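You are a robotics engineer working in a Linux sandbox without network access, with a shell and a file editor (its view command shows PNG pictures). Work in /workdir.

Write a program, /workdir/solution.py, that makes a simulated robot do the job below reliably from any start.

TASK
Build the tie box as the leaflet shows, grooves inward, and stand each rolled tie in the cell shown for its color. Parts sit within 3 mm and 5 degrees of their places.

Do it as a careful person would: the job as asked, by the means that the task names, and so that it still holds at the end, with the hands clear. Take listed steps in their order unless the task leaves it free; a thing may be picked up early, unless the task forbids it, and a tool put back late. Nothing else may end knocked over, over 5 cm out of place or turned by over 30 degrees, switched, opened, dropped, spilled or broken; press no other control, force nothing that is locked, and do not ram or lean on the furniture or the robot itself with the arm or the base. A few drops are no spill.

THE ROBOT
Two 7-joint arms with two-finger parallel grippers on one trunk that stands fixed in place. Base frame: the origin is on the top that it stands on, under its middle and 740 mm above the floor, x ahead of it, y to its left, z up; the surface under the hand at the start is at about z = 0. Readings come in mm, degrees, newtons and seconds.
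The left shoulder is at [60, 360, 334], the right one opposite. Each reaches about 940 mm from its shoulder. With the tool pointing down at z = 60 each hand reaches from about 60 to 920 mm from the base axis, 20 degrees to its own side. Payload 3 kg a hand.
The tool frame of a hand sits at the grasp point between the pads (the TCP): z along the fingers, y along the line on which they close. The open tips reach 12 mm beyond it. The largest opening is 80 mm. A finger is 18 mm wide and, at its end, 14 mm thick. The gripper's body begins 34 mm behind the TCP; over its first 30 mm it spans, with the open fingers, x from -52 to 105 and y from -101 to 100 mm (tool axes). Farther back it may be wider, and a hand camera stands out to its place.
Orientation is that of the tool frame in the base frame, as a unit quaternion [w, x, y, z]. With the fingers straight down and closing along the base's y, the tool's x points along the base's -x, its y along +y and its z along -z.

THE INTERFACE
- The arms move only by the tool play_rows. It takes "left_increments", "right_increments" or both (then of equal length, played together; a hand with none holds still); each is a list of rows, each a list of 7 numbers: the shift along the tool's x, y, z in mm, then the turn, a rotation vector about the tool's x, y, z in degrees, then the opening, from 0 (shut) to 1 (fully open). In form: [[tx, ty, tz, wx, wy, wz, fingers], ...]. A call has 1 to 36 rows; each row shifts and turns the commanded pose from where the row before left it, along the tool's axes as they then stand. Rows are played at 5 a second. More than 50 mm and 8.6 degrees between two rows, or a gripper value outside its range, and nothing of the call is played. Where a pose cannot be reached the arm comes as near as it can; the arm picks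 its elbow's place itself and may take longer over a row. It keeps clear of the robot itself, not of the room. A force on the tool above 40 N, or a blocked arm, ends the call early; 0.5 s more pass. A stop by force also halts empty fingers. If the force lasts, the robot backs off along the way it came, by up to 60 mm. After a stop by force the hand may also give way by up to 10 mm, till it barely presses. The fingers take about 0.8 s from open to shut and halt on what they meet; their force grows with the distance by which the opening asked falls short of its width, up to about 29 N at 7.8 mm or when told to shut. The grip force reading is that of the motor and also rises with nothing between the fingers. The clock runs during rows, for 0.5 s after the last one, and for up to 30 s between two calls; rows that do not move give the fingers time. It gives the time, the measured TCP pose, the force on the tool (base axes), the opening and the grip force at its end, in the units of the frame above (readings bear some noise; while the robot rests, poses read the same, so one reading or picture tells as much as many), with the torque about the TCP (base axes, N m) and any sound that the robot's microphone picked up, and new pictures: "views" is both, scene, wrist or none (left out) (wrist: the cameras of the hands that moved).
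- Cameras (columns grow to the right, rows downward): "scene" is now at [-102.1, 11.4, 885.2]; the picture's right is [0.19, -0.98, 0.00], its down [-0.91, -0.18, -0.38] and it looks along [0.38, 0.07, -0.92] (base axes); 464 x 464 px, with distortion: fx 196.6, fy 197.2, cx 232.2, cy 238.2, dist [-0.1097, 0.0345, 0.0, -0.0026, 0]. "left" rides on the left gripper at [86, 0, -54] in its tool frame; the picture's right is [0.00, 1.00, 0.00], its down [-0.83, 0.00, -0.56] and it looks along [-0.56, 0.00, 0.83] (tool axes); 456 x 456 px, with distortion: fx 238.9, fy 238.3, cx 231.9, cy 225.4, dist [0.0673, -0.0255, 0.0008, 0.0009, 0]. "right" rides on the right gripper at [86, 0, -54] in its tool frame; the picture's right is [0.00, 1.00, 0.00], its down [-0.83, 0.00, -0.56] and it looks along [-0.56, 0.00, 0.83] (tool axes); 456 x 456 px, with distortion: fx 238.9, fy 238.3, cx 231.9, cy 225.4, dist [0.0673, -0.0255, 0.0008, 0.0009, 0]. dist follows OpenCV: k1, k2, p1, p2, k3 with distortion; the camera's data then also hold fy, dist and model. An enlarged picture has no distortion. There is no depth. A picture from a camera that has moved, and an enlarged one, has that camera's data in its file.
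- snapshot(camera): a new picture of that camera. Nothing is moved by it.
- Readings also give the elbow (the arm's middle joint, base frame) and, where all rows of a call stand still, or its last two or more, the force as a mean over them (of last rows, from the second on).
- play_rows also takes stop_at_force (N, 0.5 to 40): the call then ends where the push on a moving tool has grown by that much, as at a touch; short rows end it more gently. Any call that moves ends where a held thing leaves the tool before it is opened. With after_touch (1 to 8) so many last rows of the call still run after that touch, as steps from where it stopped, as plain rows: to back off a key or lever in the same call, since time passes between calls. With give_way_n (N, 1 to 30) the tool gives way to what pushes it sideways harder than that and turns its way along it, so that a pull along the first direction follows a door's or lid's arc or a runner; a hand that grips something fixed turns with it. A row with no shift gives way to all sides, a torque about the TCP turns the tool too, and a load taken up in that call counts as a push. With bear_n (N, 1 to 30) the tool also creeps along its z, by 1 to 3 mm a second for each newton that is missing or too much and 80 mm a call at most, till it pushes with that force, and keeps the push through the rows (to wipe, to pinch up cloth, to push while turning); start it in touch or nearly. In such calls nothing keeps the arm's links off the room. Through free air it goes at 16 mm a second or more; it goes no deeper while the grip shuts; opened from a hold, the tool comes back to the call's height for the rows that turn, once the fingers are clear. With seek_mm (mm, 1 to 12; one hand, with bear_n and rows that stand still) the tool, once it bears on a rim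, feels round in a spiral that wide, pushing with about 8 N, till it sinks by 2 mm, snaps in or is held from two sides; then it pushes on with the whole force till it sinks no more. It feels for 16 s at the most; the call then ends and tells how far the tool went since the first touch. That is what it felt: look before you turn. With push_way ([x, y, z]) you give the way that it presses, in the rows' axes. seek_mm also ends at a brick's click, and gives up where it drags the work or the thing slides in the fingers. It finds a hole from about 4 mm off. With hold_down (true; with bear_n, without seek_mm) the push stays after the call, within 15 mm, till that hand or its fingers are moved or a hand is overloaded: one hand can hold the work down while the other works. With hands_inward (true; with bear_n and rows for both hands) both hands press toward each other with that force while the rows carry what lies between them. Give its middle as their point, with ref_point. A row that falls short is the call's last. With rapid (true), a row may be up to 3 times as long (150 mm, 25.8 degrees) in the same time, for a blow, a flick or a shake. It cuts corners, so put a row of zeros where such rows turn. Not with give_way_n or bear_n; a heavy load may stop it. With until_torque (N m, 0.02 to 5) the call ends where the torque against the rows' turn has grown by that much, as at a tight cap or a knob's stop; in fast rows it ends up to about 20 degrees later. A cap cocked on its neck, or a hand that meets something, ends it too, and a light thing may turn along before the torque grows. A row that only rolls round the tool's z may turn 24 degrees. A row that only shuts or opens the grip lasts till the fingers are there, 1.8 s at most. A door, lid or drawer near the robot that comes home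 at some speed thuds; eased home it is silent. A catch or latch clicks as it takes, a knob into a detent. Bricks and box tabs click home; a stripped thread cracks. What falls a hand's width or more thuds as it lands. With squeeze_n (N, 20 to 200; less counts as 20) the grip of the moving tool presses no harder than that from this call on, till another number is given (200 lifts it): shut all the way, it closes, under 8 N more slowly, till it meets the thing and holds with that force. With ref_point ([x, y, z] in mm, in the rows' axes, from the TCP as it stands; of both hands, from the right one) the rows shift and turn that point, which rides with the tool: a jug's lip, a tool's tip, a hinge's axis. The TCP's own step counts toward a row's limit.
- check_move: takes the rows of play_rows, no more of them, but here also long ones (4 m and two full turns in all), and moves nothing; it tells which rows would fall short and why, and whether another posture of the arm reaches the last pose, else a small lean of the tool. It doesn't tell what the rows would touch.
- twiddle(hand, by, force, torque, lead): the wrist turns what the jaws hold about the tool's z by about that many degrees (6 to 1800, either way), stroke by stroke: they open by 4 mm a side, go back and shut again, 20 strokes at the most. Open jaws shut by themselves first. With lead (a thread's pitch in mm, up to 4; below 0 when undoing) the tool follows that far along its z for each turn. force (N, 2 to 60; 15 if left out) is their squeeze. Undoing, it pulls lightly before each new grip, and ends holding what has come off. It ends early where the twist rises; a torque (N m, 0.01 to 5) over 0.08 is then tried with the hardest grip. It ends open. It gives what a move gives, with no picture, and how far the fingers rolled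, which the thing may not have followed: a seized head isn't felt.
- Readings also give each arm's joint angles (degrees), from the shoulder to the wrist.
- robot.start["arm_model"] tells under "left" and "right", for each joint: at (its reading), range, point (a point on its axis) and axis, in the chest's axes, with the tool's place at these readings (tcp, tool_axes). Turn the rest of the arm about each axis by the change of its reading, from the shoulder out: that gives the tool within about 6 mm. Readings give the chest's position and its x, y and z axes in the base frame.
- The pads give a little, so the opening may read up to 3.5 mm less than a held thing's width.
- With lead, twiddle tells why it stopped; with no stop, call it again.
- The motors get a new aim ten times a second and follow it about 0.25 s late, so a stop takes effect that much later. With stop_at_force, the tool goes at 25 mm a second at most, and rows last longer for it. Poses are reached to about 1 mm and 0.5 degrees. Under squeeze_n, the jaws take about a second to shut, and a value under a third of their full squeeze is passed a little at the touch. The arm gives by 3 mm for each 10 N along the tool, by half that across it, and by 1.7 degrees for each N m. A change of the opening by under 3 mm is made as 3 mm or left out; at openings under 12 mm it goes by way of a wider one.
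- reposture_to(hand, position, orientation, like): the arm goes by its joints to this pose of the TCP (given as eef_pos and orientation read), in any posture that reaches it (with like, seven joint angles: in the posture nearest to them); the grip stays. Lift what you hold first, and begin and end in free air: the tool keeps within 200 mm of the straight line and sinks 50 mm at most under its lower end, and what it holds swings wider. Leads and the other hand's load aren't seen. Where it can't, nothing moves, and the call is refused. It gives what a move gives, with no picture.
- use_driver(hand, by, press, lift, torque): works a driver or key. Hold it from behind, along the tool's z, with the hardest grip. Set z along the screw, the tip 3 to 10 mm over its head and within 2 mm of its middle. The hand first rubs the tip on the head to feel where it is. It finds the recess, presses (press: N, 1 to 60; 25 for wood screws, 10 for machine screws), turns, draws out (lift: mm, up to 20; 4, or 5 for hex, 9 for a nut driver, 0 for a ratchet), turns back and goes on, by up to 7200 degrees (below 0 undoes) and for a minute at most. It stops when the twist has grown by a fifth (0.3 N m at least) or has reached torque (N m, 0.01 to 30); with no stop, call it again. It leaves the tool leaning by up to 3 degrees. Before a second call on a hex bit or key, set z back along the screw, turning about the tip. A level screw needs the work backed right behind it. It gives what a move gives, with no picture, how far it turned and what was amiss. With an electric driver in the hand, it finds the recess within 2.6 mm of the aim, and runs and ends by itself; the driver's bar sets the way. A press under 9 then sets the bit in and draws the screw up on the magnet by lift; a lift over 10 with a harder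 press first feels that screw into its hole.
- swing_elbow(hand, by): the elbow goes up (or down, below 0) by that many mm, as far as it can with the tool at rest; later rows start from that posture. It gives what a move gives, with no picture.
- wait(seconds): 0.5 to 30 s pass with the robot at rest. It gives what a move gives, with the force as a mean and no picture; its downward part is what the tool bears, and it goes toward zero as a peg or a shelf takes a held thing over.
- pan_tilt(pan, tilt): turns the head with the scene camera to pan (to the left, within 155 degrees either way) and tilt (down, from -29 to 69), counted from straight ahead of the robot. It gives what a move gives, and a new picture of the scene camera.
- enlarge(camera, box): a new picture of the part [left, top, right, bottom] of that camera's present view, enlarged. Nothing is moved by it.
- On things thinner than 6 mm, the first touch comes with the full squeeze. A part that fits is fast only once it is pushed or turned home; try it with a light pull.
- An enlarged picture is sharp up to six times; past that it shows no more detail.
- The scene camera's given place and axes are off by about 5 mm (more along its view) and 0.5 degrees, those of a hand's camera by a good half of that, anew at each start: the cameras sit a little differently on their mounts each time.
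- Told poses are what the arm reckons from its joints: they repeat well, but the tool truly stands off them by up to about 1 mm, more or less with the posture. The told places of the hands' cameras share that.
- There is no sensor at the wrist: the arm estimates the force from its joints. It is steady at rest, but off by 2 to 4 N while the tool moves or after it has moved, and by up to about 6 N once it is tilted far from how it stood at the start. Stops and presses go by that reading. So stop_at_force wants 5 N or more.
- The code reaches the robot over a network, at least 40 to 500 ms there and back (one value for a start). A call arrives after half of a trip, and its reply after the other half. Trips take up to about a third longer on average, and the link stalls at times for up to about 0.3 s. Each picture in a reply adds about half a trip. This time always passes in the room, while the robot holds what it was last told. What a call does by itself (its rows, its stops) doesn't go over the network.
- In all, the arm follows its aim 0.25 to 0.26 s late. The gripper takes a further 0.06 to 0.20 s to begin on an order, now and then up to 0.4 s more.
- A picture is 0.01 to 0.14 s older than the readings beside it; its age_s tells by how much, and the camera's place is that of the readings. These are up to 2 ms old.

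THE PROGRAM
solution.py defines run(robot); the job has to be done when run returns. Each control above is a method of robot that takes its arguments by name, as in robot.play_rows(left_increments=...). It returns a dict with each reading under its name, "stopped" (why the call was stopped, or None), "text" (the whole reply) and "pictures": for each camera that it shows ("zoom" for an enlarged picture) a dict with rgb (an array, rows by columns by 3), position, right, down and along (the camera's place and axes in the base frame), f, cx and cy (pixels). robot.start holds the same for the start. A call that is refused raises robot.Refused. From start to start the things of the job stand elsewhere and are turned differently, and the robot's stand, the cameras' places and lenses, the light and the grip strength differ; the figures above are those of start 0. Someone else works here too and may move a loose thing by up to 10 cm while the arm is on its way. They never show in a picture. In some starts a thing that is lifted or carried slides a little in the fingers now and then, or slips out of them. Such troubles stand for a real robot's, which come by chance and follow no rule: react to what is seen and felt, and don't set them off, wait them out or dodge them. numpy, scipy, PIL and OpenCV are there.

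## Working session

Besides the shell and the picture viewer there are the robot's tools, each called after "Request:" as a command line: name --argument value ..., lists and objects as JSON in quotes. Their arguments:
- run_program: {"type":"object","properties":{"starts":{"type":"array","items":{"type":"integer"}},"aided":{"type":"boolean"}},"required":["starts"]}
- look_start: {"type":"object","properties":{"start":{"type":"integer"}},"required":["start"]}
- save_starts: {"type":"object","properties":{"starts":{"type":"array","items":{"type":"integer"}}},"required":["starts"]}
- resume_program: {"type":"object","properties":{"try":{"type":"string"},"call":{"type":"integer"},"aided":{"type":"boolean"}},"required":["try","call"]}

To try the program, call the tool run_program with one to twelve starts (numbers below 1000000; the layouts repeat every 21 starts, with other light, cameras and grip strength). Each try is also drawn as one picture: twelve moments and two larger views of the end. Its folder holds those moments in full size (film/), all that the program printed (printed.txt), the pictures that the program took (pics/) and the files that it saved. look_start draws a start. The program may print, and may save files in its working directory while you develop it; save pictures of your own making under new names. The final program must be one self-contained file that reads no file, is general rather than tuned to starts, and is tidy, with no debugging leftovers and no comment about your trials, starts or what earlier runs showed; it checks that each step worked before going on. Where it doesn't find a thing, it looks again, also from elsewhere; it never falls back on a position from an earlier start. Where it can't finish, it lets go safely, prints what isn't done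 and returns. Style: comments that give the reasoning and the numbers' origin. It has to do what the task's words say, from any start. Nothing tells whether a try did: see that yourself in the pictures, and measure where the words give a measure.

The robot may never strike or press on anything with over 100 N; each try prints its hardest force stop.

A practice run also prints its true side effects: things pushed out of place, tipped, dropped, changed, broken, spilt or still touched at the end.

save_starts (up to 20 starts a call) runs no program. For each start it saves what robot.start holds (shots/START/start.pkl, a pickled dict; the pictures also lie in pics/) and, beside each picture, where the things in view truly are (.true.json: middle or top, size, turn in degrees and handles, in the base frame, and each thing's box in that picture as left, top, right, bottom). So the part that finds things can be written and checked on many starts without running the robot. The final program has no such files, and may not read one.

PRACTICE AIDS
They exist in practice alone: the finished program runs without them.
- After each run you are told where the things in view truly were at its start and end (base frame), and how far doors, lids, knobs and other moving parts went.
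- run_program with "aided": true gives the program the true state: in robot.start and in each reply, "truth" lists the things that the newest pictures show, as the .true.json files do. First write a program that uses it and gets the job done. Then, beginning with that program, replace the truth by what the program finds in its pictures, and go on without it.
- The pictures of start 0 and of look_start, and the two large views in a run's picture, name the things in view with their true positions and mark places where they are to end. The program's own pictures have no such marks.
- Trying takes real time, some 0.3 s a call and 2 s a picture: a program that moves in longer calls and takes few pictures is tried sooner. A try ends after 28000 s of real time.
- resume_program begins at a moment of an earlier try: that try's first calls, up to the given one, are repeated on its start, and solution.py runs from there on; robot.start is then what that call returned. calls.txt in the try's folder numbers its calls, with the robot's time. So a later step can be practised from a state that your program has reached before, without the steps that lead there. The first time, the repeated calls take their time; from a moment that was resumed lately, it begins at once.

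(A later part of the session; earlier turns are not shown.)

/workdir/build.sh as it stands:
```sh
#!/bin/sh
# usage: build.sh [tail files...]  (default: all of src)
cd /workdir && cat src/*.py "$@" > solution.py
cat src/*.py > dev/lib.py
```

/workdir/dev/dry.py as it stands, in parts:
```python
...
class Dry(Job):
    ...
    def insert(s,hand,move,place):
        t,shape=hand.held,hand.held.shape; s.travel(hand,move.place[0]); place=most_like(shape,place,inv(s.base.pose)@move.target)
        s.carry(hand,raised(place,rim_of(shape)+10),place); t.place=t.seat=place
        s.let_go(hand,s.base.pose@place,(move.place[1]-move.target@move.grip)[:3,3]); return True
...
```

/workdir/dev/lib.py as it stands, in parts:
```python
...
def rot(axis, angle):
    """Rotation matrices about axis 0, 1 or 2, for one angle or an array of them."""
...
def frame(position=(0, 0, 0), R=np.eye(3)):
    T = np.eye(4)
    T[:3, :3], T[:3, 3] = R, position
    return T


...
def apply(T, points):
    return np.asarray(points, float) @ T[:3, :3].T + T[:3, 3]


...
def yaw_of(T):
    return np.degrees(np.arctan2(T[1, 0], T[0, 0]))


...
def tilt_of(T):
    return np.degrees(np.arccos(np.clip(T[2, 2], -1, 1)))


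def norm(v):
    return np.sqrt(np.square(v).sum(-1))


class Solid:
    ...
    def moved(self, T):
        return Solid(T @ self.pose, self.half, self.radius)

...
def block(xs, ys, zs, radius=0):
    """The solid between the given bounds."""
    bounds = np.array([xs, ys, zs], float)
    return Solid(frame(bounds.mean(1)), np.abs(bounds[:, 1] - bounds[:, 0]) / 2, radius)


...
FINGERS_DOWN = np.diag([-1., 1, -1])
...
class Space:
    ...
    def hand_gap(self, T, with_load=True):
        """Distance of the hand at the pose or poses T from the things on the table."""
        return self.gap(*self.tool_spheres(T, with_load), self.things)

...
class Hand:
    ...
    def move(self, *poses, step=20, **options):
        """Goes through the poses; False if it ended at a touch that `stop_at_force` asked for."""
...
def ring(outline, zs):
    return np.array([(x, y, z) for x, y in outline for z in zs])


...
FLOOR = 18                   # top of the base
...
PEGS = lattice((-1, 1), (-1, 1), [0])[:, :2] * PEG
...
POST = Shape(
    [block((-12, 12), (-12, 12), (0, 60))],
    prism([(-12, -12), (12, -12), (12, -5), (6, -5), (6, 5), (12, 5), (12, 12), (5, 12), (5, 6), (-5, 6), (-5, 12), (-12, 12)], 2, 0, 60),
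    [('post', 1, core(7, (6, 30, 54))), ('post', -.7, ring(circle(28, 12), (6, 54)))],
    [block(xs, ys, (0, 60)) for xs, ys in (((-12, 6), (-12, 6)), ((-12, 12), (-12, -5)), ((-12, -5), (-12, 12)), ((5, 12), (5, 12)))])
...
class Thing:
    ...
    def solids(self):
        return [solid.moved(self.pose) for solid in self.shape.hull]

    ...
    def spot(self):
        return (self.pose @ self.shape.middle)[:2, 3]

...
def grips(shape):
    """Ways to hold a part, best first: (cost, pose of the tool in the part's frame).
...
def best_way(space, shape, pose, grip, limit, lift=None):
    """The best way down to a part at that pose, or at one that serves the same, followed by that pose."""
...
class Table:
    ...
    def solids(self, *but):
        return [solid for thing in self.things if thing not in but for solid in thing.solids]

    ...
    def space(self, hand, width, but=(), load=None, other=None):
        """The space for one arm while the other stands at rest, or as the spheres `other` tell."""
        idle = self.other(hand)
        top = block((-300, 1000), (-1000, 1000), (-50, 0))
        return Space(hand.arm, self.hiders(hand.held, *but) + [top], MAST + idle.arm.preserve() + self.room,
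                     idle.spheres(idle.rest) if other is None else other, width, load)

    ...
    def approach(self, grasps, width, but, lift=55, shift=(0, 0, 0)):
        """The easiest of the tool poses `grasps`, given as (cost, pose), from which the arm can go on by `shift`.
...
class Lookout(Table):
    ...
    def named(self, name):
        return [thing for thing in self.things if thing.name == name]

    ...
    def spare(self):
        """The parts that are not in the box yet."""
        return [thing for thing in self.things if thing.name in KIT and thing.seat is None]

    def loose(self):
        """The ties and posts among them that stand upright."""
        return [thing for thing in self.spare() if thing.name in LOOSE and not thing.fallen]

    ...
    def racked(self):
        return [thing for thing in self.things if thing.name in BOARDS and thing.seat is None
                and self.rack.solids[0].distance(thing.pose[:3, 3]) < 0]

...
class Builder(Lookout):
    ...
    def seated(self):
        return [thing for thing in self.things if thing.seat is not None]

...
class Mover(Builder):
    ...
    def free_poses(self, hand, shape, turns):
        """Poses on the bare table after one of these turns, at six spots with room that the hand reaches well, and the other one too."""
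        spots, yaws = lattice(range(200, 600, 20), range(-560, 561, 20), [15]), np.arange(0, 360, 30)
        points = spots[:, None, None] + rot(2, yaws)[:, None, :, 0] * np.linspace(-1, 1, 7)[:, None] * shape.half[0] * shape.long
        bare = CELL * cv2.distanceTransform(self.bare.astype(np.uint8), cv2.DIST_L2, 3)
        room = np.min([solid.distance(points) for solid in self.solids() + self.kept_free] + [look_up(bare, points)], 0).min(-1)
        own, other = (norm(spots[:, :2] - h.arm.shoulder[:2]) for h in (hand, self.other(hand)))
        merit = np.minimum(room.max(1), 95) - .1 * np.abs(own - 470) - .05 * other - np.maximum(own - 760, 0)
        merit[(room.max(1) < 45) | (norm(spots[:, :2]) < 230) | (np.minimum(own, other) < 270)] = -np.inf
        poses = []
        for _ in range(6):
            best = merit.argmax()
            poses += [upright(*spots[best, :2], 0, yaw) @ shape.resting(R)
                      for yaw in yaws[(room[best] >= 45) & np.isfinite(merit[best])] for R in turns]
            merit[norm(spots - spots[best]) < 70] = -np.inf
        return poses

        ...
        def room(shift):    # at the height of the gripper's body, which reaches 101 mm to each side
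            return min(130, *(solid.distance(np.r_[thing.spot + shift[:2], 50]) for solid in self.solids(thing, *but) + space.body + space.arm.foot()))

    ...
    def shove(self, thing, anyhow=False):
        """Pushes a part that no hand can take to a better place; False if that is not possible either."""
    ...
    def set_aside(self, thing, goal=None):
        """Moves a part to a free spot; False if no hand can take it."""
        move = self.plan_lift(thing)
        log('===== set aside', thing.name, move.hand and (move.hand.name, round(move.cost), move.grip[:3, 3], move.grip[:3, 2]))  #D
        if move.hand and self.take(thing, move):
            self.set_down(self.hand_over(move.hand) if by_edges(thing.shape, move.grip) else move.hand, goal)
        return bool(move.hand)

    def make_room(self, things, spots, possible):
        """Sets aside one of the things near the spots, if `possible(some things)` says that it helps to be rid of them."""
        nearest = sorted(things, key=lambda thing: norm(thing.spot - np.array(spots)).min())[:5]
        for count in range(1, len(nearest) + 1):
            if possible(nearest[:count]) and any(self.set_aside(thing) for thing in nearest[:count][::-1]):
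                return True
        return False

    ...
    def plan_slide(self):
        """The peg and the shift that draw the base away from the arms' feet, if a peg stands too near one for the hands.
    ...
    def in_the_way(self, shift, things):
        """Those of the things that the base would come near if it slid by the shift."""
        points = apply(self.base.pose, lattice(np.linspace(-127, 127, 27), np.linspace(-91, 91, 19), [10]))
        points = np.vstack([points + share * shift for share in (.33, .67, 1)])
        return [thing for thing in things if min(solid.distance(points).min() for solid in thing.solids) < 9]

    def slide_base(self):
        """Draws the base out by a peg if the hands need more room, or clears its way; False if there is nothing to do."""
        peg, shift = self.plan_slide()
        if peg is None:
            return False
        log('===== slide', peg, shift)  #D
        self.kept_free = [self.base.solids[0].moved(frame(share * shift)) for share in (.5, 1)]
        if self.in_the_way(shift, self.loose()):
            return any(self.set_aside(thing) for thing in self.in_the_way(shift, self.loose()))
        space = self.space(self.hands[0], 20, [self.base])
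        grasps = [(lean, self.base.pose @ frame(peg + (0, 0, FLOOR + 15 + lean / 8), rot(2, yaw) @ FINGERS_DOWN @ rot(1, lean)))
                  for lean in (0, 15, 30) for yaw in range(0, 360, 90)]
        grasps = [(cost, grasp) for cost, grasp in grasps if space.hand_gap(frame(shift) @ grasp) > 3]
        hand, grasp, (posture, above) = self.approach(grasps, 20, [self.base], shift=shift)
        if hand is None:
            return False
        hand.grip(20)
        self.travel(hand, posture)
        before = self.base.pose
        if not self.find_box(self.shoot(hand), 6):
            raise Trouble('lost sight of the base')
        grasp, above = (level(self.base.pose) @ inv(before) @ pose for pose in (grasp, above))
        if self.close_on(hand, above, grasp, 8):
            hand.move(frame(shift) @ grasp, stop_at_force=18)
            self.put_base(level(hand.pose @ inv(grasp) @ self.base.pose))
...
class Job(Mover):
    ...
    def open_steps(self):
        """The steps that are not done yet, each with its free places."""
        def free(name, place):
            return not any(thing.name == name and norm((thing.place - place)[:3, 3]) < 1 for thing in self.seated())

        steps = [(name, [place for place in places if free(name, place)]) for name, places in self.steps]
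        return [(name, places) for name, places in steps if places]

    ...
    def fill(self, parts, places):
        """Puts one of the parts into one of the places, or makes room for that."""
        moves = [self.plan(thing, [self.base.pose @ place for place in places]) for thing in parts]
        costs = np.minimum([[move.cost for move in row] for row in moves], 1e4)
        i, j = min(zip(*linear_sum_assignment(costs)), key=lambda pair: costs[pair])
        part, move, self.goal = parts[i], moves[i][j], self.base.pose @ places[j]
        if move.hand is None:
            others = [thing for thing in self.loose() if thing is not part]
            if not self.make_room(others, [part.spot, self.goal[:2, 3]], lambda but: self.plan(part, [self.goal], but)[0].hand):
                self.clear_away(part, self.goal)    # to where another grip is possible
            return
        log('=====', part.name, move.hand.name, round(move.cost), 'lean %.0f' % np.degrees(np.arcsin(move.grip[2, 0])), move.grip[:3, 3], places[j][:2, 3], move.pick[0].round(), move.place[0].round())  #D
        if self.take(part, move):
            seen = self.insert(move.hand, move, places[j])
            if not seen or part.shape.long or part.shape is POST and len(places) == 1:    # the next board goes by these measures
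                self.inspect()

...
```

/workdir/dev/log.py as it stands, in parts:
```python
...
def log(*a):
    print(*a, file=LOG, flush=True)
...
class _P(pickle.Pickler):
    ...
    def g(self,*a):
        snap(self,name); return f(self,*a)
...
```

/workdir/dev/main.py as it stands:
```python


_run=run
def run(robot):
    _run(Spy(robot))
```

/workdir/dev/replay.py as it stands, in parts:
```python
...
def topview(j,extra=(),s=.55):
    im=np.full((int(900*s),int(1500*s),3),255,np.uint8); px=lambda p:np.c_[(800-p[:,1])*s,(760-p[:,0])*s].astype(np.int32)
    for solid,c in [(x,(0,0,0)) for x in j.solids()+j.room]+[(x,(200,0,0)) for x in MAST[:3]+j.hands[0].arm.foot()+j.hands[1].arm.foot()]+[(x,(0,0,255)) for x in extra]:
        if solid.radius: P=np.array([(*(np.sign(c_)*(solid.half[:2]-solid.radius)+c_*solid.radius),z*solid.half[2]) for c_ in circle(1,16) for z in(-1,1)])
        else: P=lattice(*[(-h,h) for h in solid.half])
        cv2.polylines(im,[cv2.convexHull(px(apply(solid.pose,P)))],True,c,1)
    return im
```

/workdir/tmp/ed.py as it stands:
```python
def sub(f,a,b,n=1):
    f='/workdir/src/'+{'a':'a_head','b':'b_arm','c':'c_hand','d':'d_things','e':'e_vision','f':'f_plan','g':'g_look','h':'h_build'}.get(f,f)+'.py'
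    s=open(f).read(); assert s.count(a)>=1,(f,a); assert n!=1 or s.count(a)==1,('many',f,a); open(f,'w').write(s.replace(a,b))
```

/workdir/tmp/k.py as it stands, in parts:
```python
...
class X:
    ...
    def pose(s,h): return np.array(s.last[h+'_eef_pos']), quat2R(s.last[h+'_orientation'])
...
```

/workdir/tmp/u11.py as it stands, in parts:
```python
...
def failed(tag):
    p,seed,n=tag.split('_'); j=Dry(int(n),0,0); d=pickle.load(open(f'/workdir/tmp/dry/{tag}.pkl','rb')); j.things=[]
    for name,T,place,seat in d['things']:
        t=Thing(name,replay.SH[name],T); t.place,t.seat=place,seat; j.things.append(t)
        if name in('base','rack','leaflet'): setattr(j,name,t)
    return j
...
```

```bash
cd /workdir && cat src/f_plan.py; cat src/a_head.py | sed -n 1,122p
```

```text
# ---------------------------------------------------------------------------------------------- planning

LET_GO = 6               # how much wider than a part the jaws open to leave it
HANDOVER_OPENING = 26    # leaves 8 mm to each side of a board that the other hand holds
HANDS_APART = 82         # along that board, which leaves 36 mm between the grippers


def turned(T, angles):
    return [T @ upright(0, 0, 0, angle) for angle in angles]


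def same_poses(shape, pose):
    """The poses in which the part looks and serves the same as in this one."""
    if shape.round:
        return turned(pose, range(0, 360, 15))
    return turned(pose, (0, 180) if shape.half[1] < 3 else (0,))    # dividers have no inner side


def most_like(shape, pose, other):
    """The one of them that is turned most like the other pose."""
    return min(same_poses(shape, pose), key=lambda same: norm(difference(other, same)[3:]))


@functools.cache
def grips(shape):
    """Ways to hold a part, best first: (cost, pose of the tool in the part's frame).

    The hand may lean about the line on which it closes, so the pads still lie flat; that lets it reach beside
    the mast and close to its own shoulder.  At a positive lean the camera's side is the higher one.
    """
    found = []
    for lean in 0, 10, 20, 30, 40, 50, -10, -18:
        cost = abs(lean) * (.8 if lean > 0 else 1.5) + max(lean - 30, 0)
        # A board creeps between the pads unless they lie on it with all their corners.
        height = shape.height - (10 if shape.long else 9 - 6 * np.sin(np.radians(abs(lean))))
        if shape.round:
            places = [(0, 0, 0)]
        elif shape is POST:
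            places = [(0, 0, yaw) for yaw in range(0, 360, 90)]
        else:
            # A board's end is measured best straight below the camera, and has to be in its view.
            below = (rot(1, lean) @ CAMERA)[0]
            ends = np.arange(86, 30, -14)
            places = [(.4 * abs(end - below) + .5 * max(abs(shape.half[0] - end) - 20, 0), side * (end - shape.half[0]), 90 - 90 * side)
                      for end in np.r_[ends, ends[0] + 14] for side in (1, -1)
                      if (end * np.cos(np.radians(lean)) < CAMERA[0] + 1 if lean >= 0 else end < 80)]
        found += [(cost + more, frame((x, 0, height), rot(2, yaw) @ FINGERS_DOWN @ rot(1, lean))) for more, x, yaw in places]
    return sorted((grip for grip in found if (shape.hull[0].distance(apply(grip[1], GRIPPER[:, :3])) > GRIPPER[:, 3]).all()),
                  key=lambda grip: grip[0])


def rescue_grips(shape):
    """More ways to hold a part, for one that has fallen.

    A board that leans is taken by its faces, askew if need be, and swings into line as the jaws shut.  One that lies
    is taken by its edges, where that leaves room for the other hand to take it over.
    A post or tie is taken from the side and turned about the line on which the jaws close.  The gripper clears the
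    table at leans from -45 to 74 degrees, so one grip serves for a quarter turn; the last ones only lay it down anew.
    """
    if not shape.long:
        top = shape.height - 13
        return [(cost, frame((0, 0, height), rot(2, yaw) @ FINGERS_DOWN @ rot(1, lean)) @ frame((0, 0, -5 if shape is POST else -1)))
                for cost, lean, height in ((20, 68, top), (30, 62, top), (30, -40, top), (40, -45, top), (50, 74, top), (40, 45, top),
                                           (170, 90, shape.half[2]), (170, -90, shape.half[2]), (180, 90, 10), (180, -90, 10),
                                           (190, 115, 13), (190, 138, 13), (190, -112, 13))
                for yaw in range(0, 360, 360 if shape.round else 90)]
    found, last = [], shape.half[0] - 12
    for x, yaw, lean in itertools.product(np.linspace(-last, last, round(last / 8)), (0, 180), (0, -15, 15, 30)):
        cost, R = 20 + abs(lean) + abs(x) / 5, rot(2, yaw) @ rot(1, lean)
        found += [(cost + abs(roll) + 3 * up, frame((x, 0, shape.height - 9 + up), rot(0, roll + 180) @ R))
                  for roll in (0, -25, 25) for up in (0, 11)]
        if HANDS_APART - abs(x) < last:
            found += [(cost + 30, frame((x, face * (13.7 + abs(lean) / 12 - shape.half[1]), shape.half[2]), rot(0, 90 * face) @ R))
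                      for face in (1, -1)]
    return found


def span(shape, grip):
    """The part's width between the pads."""
    return 2 * np.abs(grip[:3, 1]).round() @ shape.half


def by_edges(shape, grip):
    return shape.long and span(shape, grip) > shape.thickness


def opening(shape, grip):
    """How far the jaws open to take a part; the boards stand too close in the rack for more."""
    askew = np.sqrt(max(1 - np.abs(grip[:3, 1]).max() ** 2, 0))
    return span(shape, grip) + (7 if span(shape, grip) < 10 else 14) + 26 * askew


def load_spheres(shape, pose):
    """Spheres that hold a part at that pose."""
    radius = max(13, shape.half[1] * 1.25)
    xs = np.linspace(-1, 1, int(shape.half[0] / 10) + 1) * (shape.half[0] - 8) if shape.long else [0]
    centres = apply(pose, lattice(xs, [0], np.linspace(radius - 4, shape.height + 4 - radius, 3)))
    return np.c_[centres, np.full(len(centres), radius)]


def best_way(space, shape, pose, grip, limit, lift=None):
    """The best way down to a part at that pose, or at one that serves the same, followed by that pose."""
    lift = lift or (shape.height + 14 if shape.long else 55)    # a board has to clear the tops of the others
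    best = np.inf, None, None, pose
    for same in same_poses(shape, pose):
        best = min(best, (*space.way_down(same @ grip, lift, min(limit, best[0])), same), key=lambda way: way[0])
    return best


class Move:
    """A plan to carry a part: the hand, its grip, the poses from and to, and the ways down to both."""

    def __init__(self, cost=np.inf, hand=None, grip=None, source=None, target=None, pick=None, place=None):
        self.cost, self.hand, self.grip, self.source, self.target = cost, hand, grip, source, target
        self.pick, self.place = pick, place


class Table:
    """What stands where, and how the arms can get at it."""

    def __init__(self, hands):
        self.hands = hands
        self.things = []
        self.room = []         # the walls
        self.kept_free = []    # where nothing may be put down

    def other(self, hand):
        return self.hands[1 - self.hands.index(hand)]

    def solids(self, *but):
        return [solid for thing in self.things if thing not in but for solid in thing.solids]

    def hiders(self, *but):
        """The same with what the hands hold."""
        return self.solids(*but) + [solid.moved(hand.pose @ hand.in_hand) for hand in self.hands
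                                    if hand.held and hand.held not in but for solid in hand.held.shape.hull]

    def space(self, hand, width, but=(), load=None, other=None):
        """The space for one arm while the other stands at rest, or as the spheres `other` tell."""
        idle = self.other(hand)
        top = block((-300, 1000), (-1000, 1000), (-50, 0))
        return Space(hand.arm, self.hiders(hand.held, *but) + [top], MAST + idle.arm.preserve() + self.room,
                     idle.spheres(idle.rest) if other is None else other, width, load)

    def plan(self, thing, targets, but=()):
        """The best move of the thing to each of the targets, as if the things `but` were not there."""
        shape, moves = thing.shape, [Move() for _ in targets]
        for hand in self.hands:
            for cost, grip in grips(shape):
                if cost + 5 >= max(move.cost for move in moves):
                    break
                taking, leaving = (self.space(hand, width, [thing, *but]) for width in (opening(shape, grip), span(shape, grip) + LET_GO))
                pick = best_way(taking, shape, thing.pose, grip, max(move.cost for move in moves) - cost)
                for i, target in enumerate(targets):
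                    if cost + pick[0] + 5 < moves[i].cost:
                        place = best_way(leaving, shape, target, grip, moves[i].cost - cost - pick[0],
                                         92 if shape.round else 72 if shape.long else 55)
                        if cost + pick[0] + place[0] < moves[i].cost:
                            moves[i] = Move(cost + pick[0] + place[0], hand, grip, pick[3], place[3], pick[1:3], place[1:3])
        return moves

    def approach(self, grasps, width, but, lift=55, shift=(0, 0, 0)):
        """The easiest of the tool poses `grasps`, given as (cost, pose), from which the arm can go on by `shift`.

        Returns the hand (or None), the pose and the way down to it.
        """
        best = np.inf, None, None, (None, None)
        for hand in self.hands:
            space = self.space(hand, width, but)
            for cost, grasp in grasps:
                if cost + 5 < best[0]:
                    more, *way = space.way_down(grasp, lift, best[0] - cost)
                    if cost + more < best[0]:
                        path = hand.arm.follow(way[0], [frame(share * np.array(shift)) @ grasp for share in (0, .33, .67, 1)])
                        if hand.arm.slack(path).min() > 0 and space.arm_gap(path).min() > ARM_GAP:
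                            best = cost + more, hand, grasp, way
        return best[1:]


# The leaflet's steps 2 to 6: the places in the base's frame, all with the grooves inward.
STEPS = [
    ('corner post', [upright(x * PEG[0], y * PEG[1], FLOOR, yaw) for x, y, yaw in ((-1, -1, 0), (1, -1, 90), (1, 1, 180), (-1, 1, 270))]),
    ('long wall', [upright(0, -PEG[1], FLOOR, 0), upright(0, PEG[1], FLOOR, 180)]),
    ('short wall', [upright(PEG[0], 0, FLOOR, 90), upright(-PEG[0], 0, FLOOR, 270)]),
    ('long divider', [upright(0, 0, FLOOR)]),
    ('cross divider', [upright(x * PITCH / 2, 0, FLOOR, 90) for x in (-1, 1)])]
# Steps 7 and 8: the back row of cells, then the front row.
CELLS = [upright(x * PITCH, y * PITCH / 2, FLOOR) for y in (1, -1) for x in (-1, 0, 1)]
"""Builds the tie box of the leaflet and stands the six ties in their cells.

All lengths are in mm and all angles in degrees.  Poses are 4 x 4 matrices in the robot's base frame.
"""
import contextlib
import copy
import functools
import itertools
import re

import cv2
import numpy as np
from scipy.optimize import least_squares, linear_sum_assignment
from scipy.signal import fftconvolve
from scipy.spatial.transform import Rotation


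class Trouble(Exception):
    """A step did not work; the caller looks again and retries, or gives up."""


# ---------------------------------------------------------------------------------------------- poses

def rot(axis, angle):
    """Rotation matrices about axis 0, 1 or 2, for one angle or an array of them."""
    a = np.radians(angle)
    i, j = (axis + 1) % 3, (axis + 2) % 3
    R = np.zeros(np.shape(a) + (3, 3))
    R[..., axis, axis] = 1
    R[..., i, i] = R[..., j, j] = np.cos(a)
    R[..., j, i] = np.sin(a)
    R[..., i, j] = -np.sin(a)
    return R


def frame(position=(0, 0, 0), R=np.eye(3)):
    T = np.eye(4)
    T[:3, :3], T[:3, 3] = R, position
    return T


def upright(x, y, z=0, yaw=0):
    return frame((x, y, z), rot(2, yaw))


def raised(T, dz):
    return frame((0, 0, dz)) @ T


def inv(T):
    return frame(-T[:3, :3].T @ T[:3, 3], T[:3, :3].T)


def apply(T, points):
    return np.asarray(points, float) @ T[:3, :3].T + T[:3, 3]


def motion(v):
    """The pose of a shift v[:3] and a rotation vector v[3:]."""
    return frame(v[:3], Rotation.from_rotvec(v[3:], degrees=True).as_matrix())


def difference(A, B):
    """Shift and rotation vector that lead from pose A to pose B, in A's axes."""
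    D = inv(A) @ B
    return np.r_[D[:3, 3], Rotation.from_matrix(D[:3, :3]).as_rotvec(degrees=True)]


def yaw_of(T):
    return np.degrees(np.arctan2(T[1, 0], T[0, 0]))


def level(T, z=0):
    return upright(T[0, 3], T[1, 3], z, yaw_of(T))


def tilt_of(T):
    return np.degrees(np.arccos(np.clip(T[2, 2], -1, 1)))


def norm(v):
    return np.sqrt(np.square(v).sum(-1))


class Solid:
    """A box of half sizes `half` round `pose`, its upright edges rounded by `radius` (so also a cylinder)."""

    def __init__(self, pose, half, radius=0):
        self.pose, self.half, self.radius = pose, np.array(half, float), radius
        self.middle, self.extent = pose[:3, 3], np.abs(pose[:3, :3]) @ self.half    # of an upright box round it

    def moved(self, T):
        return Solid(T @ self.pose, self.half, self.radius)

    def distance(self, points):
        d = np.abs((points - self.middle) @ self.pose[:3, :3]) - self.half
        a, b = d[..., 0] + self.radius, d[..., 1] + self.radius
        side = np.hypot(np.maximum(a, 0), np.maximum(b, 0)) + np.minimum(np.maximum(a, b), 0) - self.radius
        return np.hypot(np.maximum(side, 0), np.maximum(d[..., 2], 0)) + np.minimum(np.maximum(side, d[..., 2]), 0)

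    def entry(self, eye, points, grow):
        """At what share of the way from the eye to each point the solid, grown by `grow`, is met; infinite if never.

        Round solids count as octagons.
        """
        axes, half = self.pose[:3, :3], self.half + grow
        if self.radius:
            axes = np.c_[axes, axes[:, :2] @ [[1, 1], [1, -1]] / 2 ** .5]
            half = np.r_[half, [(self.half[:2].sum() - 2 * self.radius) / 2 ** .5 + self.radius + grow] * 2]
        start, way = ((eye - self.middle) @ axes)[:, None], axes.T @ (points - eye).T + 1e-9
        t0, t1 = (-half[:, None] - start) / way, (half[:, None] - start) / way
        enter, leave = np.minimum(t0, t1).max(0), np.maximum(t0, t1).min(0)
        return np.where((enter < leave) & (leave > 0), enter, np.inf)

    def hides(self, eye, points, grow):
        return self.entry(eye, points, grow) < 1


def block(xs, ys, zs, radius=0):
    """The solid between the given bounds."""
    bounds = np.array([xs, ys, zs], float)
    return Solid(frame(bounds.mean(1)), np.abs(bounds[:, 1] - bounds[:, 0]) / 2, radius)
```

```bash
cd /workdir && python - <<'E'
import sys; sys.path.insert(0,'tmp')
from ed import sub
sub('i_job','''        nearest = sorted(things, key=lambda thing: norm(thing.spot - np.array(spots)).min())[:5]
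''','''        nearest = sorted(things, key=lambda thing: norm(thing.spot - np.array(spots)).min())[:5]
        self.kept_free = [block((x - 120, x + 120), (y - 120, y + 120), (0, 50), 120) for x, y in spots]    # for the gripper's body
''')
sub('i_job','> 15:','> 25:')
E
./build.sh dev/log.py dev/main.py; cat tmp/dry.sh; export OMP_NUM_THREADS=1; timeout 400 python dev/dry.py .3 2 7 | tail -3; tail -1 tmp/d2.txt
```

```text
#!/bin/sh
# tmp/dry.sh P SEED : all layouts on two cores
cd /workdir; export OMP_NUM_THREADS=1
python dev/dry.py $1 $2 0 2 4 6 8 10 12 14 16 18 > tmp/d0.txt 2>&1 &
python dev/dry.py $1 $2 1 3 5 7 9 11 13 15 17 19 > tmp/d1.txt 2>&1; wait
cat tmp/d0.txt tmp/d1.txt | sort -n | cut -c1-250
7 FAIL no part has gone in for a long time | ===== set down corner post left [ 280. -140.] 180.0 tilt 0 | drops 16 aside 49 slide 5 shove 0 trouble 0 sum 66 [] ['   5.77 -159.9     0.  '] 252s
19 ok | drops 17 aside 20 slide 0 shove 1 trouble 0 sum 868 [] [] 143s
```

```bash
cd /workdir && grep -E "=====|DROP" tmp/dry/0.3_2_7.txt | cut -c1-130 | sed -n '20,200p' | sed 's/array//g; s/  */ /g' | head -90; cat tmp/u11.py
```

```text
===== set down corner post right [ 500. -180.] 0.0 tilt 0
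===== slide [108.5 -73. 0. ] [ 5.77 -159.9 0. ]
===== corner post right 1 lean 0 [ 0. 0. 51.] [108.5 -73. ] [ 23. 12. -1. 142. 0. 25. 22.] [ 71. 19. 4. 128. -2. 33. 
===== corner post left 17 lean 20 [ 0. 0. 53.05] [108.5 73. ] [ 82. 15. -5. 135. 21. 47. 28.] [ 13. -4. 13. 157. 19.
DROPPED corner post [131.81 -90.43 115.96]
===== set aside corner post None
===== set aside red tie ('left', 0, ([ 0., 0., 66.]), ([ 0., 0., -1.]))
===== set down red tie left [320. -20.] -30.00000000000003 tilt 0
===== set aside corner post ('left', 40, ([-0. , -4.64, 48.87]), ([ 0. , 0.93, -0.37]))
===== set down corner post left [ 540. -120.] -30.00000000000003 tilt 0
===== corner post right 5 lean 0 [ 0. 0. 51.] [108.5 73. ] [ 23. 20. 3. 130. -2. 30. -32.] [ 60. 29. 3. 110. -2. 
===== corner post left 43 lean 30 [ 0. 0. 54.] [-108.5 73. ] [ 45. 38. 29. 102. -29. 76. -8.] [ -7. -9. -5. 163. -1. 56
===== set aside corner post ('left', 61, ([ 4.64, 0. , 48.87]), ([-0.93, 0. , -0.37]))
===== set down corner post left [ 280. -140.] 180.0 tilt 0
DROPPED corner post [442.3 810.63 266.55]
===== set aside corner post ('left', 0, ([ 0., 0., 51.]), ([ 0., 0., -1.]))
===== set down corner post left [ 200. -120.] -120.00000000000001 tilt 0
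===== set aside corner post ('left', 0, ([ 0., 0., 51.]), ([ 0., 0., -1.]))
===== set down corner post left [ 500. -180.] -59.99999999999999 tilt 0
DROPPED corner post [ 200.16 -120.31 120.44]
===== set aside corner post ('left', 0, ([ 0., 0., 51.]), ([ 0., 0., -1.]))
===== set down corner post left [ 500. -180.] 119.99999999999999 tilt 0
===== set aside corner post ('left', 1, ([ 0., 0., 51.]), ([ 0., 0., -1.]))
===== set down corner post left [ 200. -120.] 150.0 tilt 0
===== set aside corner post ('left', 0, ([ 0., 0., 51.]), ([ 0., 0., -1.]))
===== set down corner post left [ 500. -180.] -59.99999999999999 tilt 0
DROPPED corner post [ 211.9 -112.26 140.02]
===== set aside corner post ('left', 57, ([ 0. , 4.64, 48.87]), ([-0. , -0.93, -0.37]))
===== set down corner post left [540. 400.] 0.0 tilt 0
===== set aside corner post ('left', 61, ([ 0. , 4.64, 48.87]), ([-0. , -0.93, -0.37]))
===== set down corner post left [ 280. -140.] 90.0 tilt 0
===== set aside corner post ('left', 4, ([ 0., 0., 51.]), ([ 0., 0., -1.]))
===== set down corner post left [240. 60.] -120.00000000000001 tilt 0
===== set aside corner post ('right', 0, ([ 0., 0., 51.]), ([ 0., 0., -1.]))
===== set down corner post right [ 500. -180.] -59.99999999999999 tilt 0
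===== set aside corner post ('left', 1, ([ 0., 0., 51.]), ([ 0., 0., -1.]))
===== set down corner post left [ 200. -120.] -120.00000000000001 tilt 0
===== set aside corner post ('left', 0, ([ 0., 0., 51.]), ([ 0., 0., -1.]))
===== set down corner post left [ 500. -180.] -59.99999999999999 tilt 0
DROPPED corner post [ 200.09 -120.18 111.89]
===== set aside corner post ('left', 44, ([ 4.64, 0. , 48.87]), ([-0.93, 0. , -0.37]))
===== set down corner post left [540. 400.] 90.0 tilt 0
===== set aside corner post ('left', 61, ([ 4.64, 0. , 48.87]), ([-0.93, 0. , -0.37]))
===== set down corner post left [ 280. -140.] 180.0 tilt 0
===== set aside corner post ('left', 0, ([ 0., 0., 51.]), ([ 0., 0., -1.]))
===== set down corner post left [240. 60.] -120.00000000000001 tilt 0
===== set aside corner post ('right', 0, ([ 0., 0., 51.]), ([ 0., 0., -1.]))
===== set down corner post right [ 500. -180.] -59.99999999999999 tilt 0
===== set aside corner post ('left', 1, ([ 0., 0., 51.]), ([ 0., 0., -1.]))
===== set down corner post left [ 200. -120.] -120.00000000000001 tilt 0
DROPPED corner post [ 500.15 -180.18 124.5 ]
===== set aside corner post ('right', 335, ([-0., -5., 30.]), ([ 0., 1., -0.]))
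===== set down corner post right [355. 54.02] 29.999999999999996 tilt 90
===== set aside corner post ('right', 62, ([-0. , -4.64, 48.87]), ([ 0. , 0.93, -0.37]))
===== set down corner post right [ 280. -140.] -90.00000000000001 tilt 0
DROPPED corner post [331.39 97.24 96.82]
===== set aside corner post ('right', 234, ([-4.81, 0. , 48.38]), ([ 0.96, -0. , -0.28]))
===== set down corner post right [240. 30.] 90.0 tilt 90
DROPPED corner post [298.76 73.58 105.04]
===== set aside corner post ('right', 0, ([ 0., 0., 51.]), ([ 0., 0., -1.]))
===== set down corner post right [ 500. -180.] -59.99999999999999 tilt 0
===== set aside corner post ('left', 1, ([ 0., 0., 51.]), ([ 0., 0., -1.]))
===== set down corner post left [ 200. -120.] -120.00000000000001 tilt 0
===== set aside corner post ('left', 0, ([ 0., 0., 51.]), ([ 0., 0., -1.]))
===== set down corner post left [ 500. -180.] -59.99999999999999 tilt 0
DROPPED corner post [ 200.01 -120.02 106.56]
===== set aside corner post ('left', 48, ([ 4.64, 0. , 48.87]), ([-0.93, 0. , -0.37]))
===== set down corner post left [540. 400.] 90.0 tilt 0
DROPPED corner post [516.51 237.75 387.52]
===== set aside corner post ('right', 19, ([ 0., 0., 51.]), ([ 0., 0., -1.]))
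===== set down corner post right [240. 60.] -59.99999999999999 tilt 0
===== set aside corner post ('right', 0, ([ 0., 0., 51.]), ([ 0., 0., -1.]))
===== set down corner post right [ 500. -180.] -149.99999999999997 tilt 0
===== set aside corner post ('left', 1, ([ 0., 0., 51.]), ([ 0., 0., -1.]))
===== set down corner post left [ 200. -120.] -120.00000000000001 tilt 0
===== set aside corner post ('left', 0, ([ 0., 0., 51.]), ([ 0., 0., -1.]))
===== set down corner post left [ 500. -180.] -59.99999999999999 tilt 0
===== set aside corner post ('left', 1, ([ 0., 0., 51.]), ([ 0., 0., -1.]))
===== set down corner post left [ 200. -120.] -120.00000000000001 tilt 0
DROPPED corner post [ 457.95 -166.5 142.07]
===== set aside corner post ('left', 1, ([ 0., 0., 51.]), ([ 0., 0., -1.]))
===== set down corner post left [ 200. -120.] -120.00000000000001 tilt 0
===== set aside corner post ('left', 0, ([ 0., 0., 51.]), ([ 0., 0., -1.]))
===== set down corner post left [ 500. -180.] -59.99999999999999 tilt 0
===== set aside corner post ('left', 1, ([ 0., 0., 51.]), ([ 0., 0., -1.]))
===== set down corner post left [ 200. -120.] -120.00000000000001 tilt 0
DROPPED corner post [ 357.43 -112.4 140.89]
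===== set aside corner post None
===== set aside yellow tie ('left', 1, ([ 0., 0., 66.]), ([ 0., 0., -1.]))
===== set down yellow tie left [240. 60.] -120.00000000000001 tilt 0
import sys; sys.path.insert(0,'/workdir/dev')
from dry import *
import replay
def failed(tag):
    p,seed,n=tag.split('_'); j=Dry(int(n),0,0); d=pickle.load(open(f'/workdir/tmp/dry/{tag}.pkl','rb')); j.things=[]
    for name,T,place,seat in d['things']:
        t=Thing(name,replay.SH[name],T); t.place,t.seat=place,seat; j.things.append(t)
        if name in('base','rack','leaflet'): setattr(j,name,t)
    return j
builtins.log=lambda *a:None
if __name__=='__main__':
    ims=[]
    for tag in sys.argv[1:]:
        j=failed(tag); im=replay.topview(j,[s for t in j.spare() if t.fallen for s in t.solids],.36); cv2.putText(im,tag,(5,20),0,.6,(0,0,255),2); ims.append(im)
    ims+=[ims[0]*0]*(-len(ims)%3)
    cv2.imwrite('/workdir/tmp/m.png',np.vstack([np.hstack(ims[i:i+3]) for i in range(0,len(ims),3)]))
```

```bash
cd /workdir && grep -E "=====|DROP" tmp/dry/0_0_7.txt | cut -c1-130 | sed 's/array//g; s/  */ /g' | head -24; ls tmp/dry | grep _7; cat > tmp/f4.py <<'E'
import sys; sys.path.insert(0,'tmp')
from u11 import *
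j=failed('0.3_2_7')
print(j.base.pose[:2,3],yaw_of(j.base.pose))
for t in j.things: print(t.name,t.spot.round(),t.seat is not None,tilt_of(t.pose))
im=replay.topview(j,[s for t in j.spare() if t.fallen for s in t.solids],.6); cv2.imwrite('tmp/m.png',im)
name,places=j.open_steps()[0]; print(name,[(j.base.pose@p)[:3,3] for p in places])
goal=j.base.pose@places[0]
part=[t for t in j.spare() if t.name==name][0]
for but,lab in (([],'all'),(j.loose(),'noloose'),(j.seated(),'noseated'),(j.racked()+[j.rack],'norack'),([j.leaflet],'noleaf'),(j.named('spray can'),'nocan')):
  for h in j.hands:
    sp=j.space(h,30,[part,*but])
    r=[(round(c+best_way(sp,POST,goal,g,np.inf,55)[0],0),round(np.degrees(np.arcsin(g[2,0])))) for c,g in grips(POST)]
    print(lab,h.name,[x for x in r if np.isfinite(x[0])])
E
python tmp/f4.py
```

```text
0.0_0_7.txt
0.3_1_7.txt
0.3_2_7.pkl
0.3_2_7.txt
[254.81 287.5 ] -78.0
leaflet [430. 183.] False 4.094554566467037e-06
spray can [ 562. -335.] False 0.0
base [255. 287.] False 0.0
rack [206. 593.] False 0.0
cross divider [266. 503.] False 0.0
cross divider [246. 533.] False 0.0
short wall [226. 563.] False 0.0
short wall [206. 593.] False 0.0
long divider [186. 623.] False 0.0
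long wall [166. 653.] False 0.0
long wall [145. 683.] False 0.0
green tie [ 257. -266.] False 0.0
purple tie [ 112. -219.] False 0.0
white tie [ 93. 157.] False 0.0
blue tie [ 380. -220.] False 0.0
corner post [206. 166.] True 0.0
red tie [320. -20.] False 0.0
corner post [349. 197.] True 0.0
corner post [304. 409.] True 0.0
yellow tie [240.  60.] False 0.0
corner post [ 280. -140.] False 0.0
corner post [array([160.85, 378.45,  18.  ])]
all left []
all right []
noloose left []
noloose right []
noseated left []
noseated right []
norack left []
norack right []
noleaf left []
noleaf right []
nocan left []
nocan right []grep: tmp/dry/0_0_7.txt: No such file or directory
```

View /workdir/tmp/m.png

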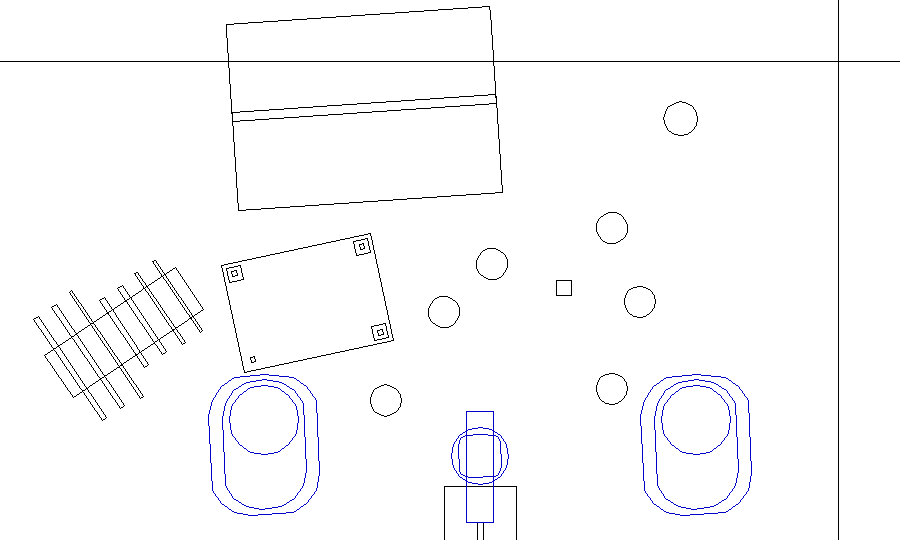

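```bash
cd /workdir && python - <<'E'
import sys; sys.path.insert(0,'tmp')
from ed import sub
sub('f',"# where nothing may be put down","# spots where a hand will need room, so that nothing should be put down near them")
sub('i_job',"for solid in self.solids() + self.kept_free] + [look_up","for solid in self.solids()] + [look_up")
sub('i_job','''        merit[(room.max(1) < 45)''','''        merit -= 150 * sum(norm(spots[:, :2] - spot) < 165 for spot in self.kept_free)
        merit[(room.max(1) < 45)''')
sub('i_job','''        self.kept_free = [block((x - 120, x + 120), (y - 120, y + 120), (0, 50), 120) for x, y in spots]    # for the gripper's body
''','''        self.kept_free += spots
''')
sub('i_job','''        peg, shift = self.plan_slide()
        if peg is None:
            return False
        log('===== slide', peg, shift)  #D
        self.kept_free = [self.base.solids[0].moved(frame(share * shift)) for share in (.5, 1)]
        if self.in_the_way(shift, self.loose()):
            return any(self.set_aside(thing) for thing in self.in_the_way(shift, self.loose()))
        space = self.space(self.hands[0], 20, [self.base])
        grasps = [(lean, self.base.pose @ frame(peg + (0, 0, FLOOR + 15 + lean / 8), rot(2, yaw) @ FINGERS_DOWN @ rot(1, lean)))
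                  for lean in (0, 15, 30) for yaw in range(0, 360, 90)]
        grasps = [(cost, grasp) for cost, grasp in grasps if space.hand_gap(frame(shift) @ grasp) > 3]
        hand, grasp, (posture, above) = self.approach(grasps, 20, [self.base], shift=shift)
        if hand is None:
            return False
''','''        def plan_pull(but=()):
            space = self.space(self.hands[0], 20, [self.base, *but])
            grasps = [(lean, self.base.pose @ frame(peg + (0, 0, FLOOR + 15 + lean / 8), rot(2, yaw) @ FINGERS_DOWN @ rot(1, lean)))
                      for lean in (0, 15, 30) for yaw in range(0, 360, 90)]
            grasps = [(cost, grasp) for cost, grasp in grasps if min(space.hand_gap(frame(s * shift) @ grasp) for s in (.33, .67, 1)) > 3]
            return self.approach(grasps, 20, [self.base, *but], shift=shift)

        peg, shift = self.plan_slide()
        if peg is None:
            return False
        log('===== slide', peg, shift)  #D
        self.kept_free = list(apply(frame(shift) @ self.base.pose, ring(PEGS, [0]))[:, :2])
        if self.in_the_way(shift, self.loose()):
            return any(self.set_aside(thing) or self.shove(thing) for thing in self.in_the_way(shift, self.loose()))
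        hand, grasp, (posture, above) = plan_pull()
        if hand is None:
            return self.make_room(self.loose(), [(apply(self.base.pose, peg) + shift / 2)[:2]], lambda but: plan_pull(but)[0])
''')
sub('i_job','''            seen = self.insert(move.hand, move, places[j])
''','''            seen, self.kept_free = self.insert(move.hand, move, places[j]), []
''')
E
./build.sh dev/log.py dev/main.py; export OMP_NUM_THREADS=1; (timeout 500 python dev/dry.py .3 2 7 16 | tail -3 & timeout 500 python dev/dry.py 0 0 7 16 14 | tail -3; wait)
```

```text
7 ok | drops 0 aside 4 slide 6 shove 0 trouble 0 sum 679 [115] [' 21.56 -20.86   0.  '] 25s
16 ok | drops 0 aside 2 slide 3 shove 0 trouble 0 sum 620 [] ['  57.16 -149.44    0.  '] 25s
14 ok | drops 0 aside 1 slide 2 shove 0 trouble 0 sum 894 [147] ['-13.8  -99.04   0.  '] 35s
7 ok | drops 11 aside 14 slide 6 shove 0 trouble 0 sum 919 [155] [' 21.56 -20.86   0.  '] 60s
16 ok | drops 13 aside 23 slide 3 shove 0 trouble 0 sum 748 [] ['  57.16 -149.44    0.  '] 121s
```

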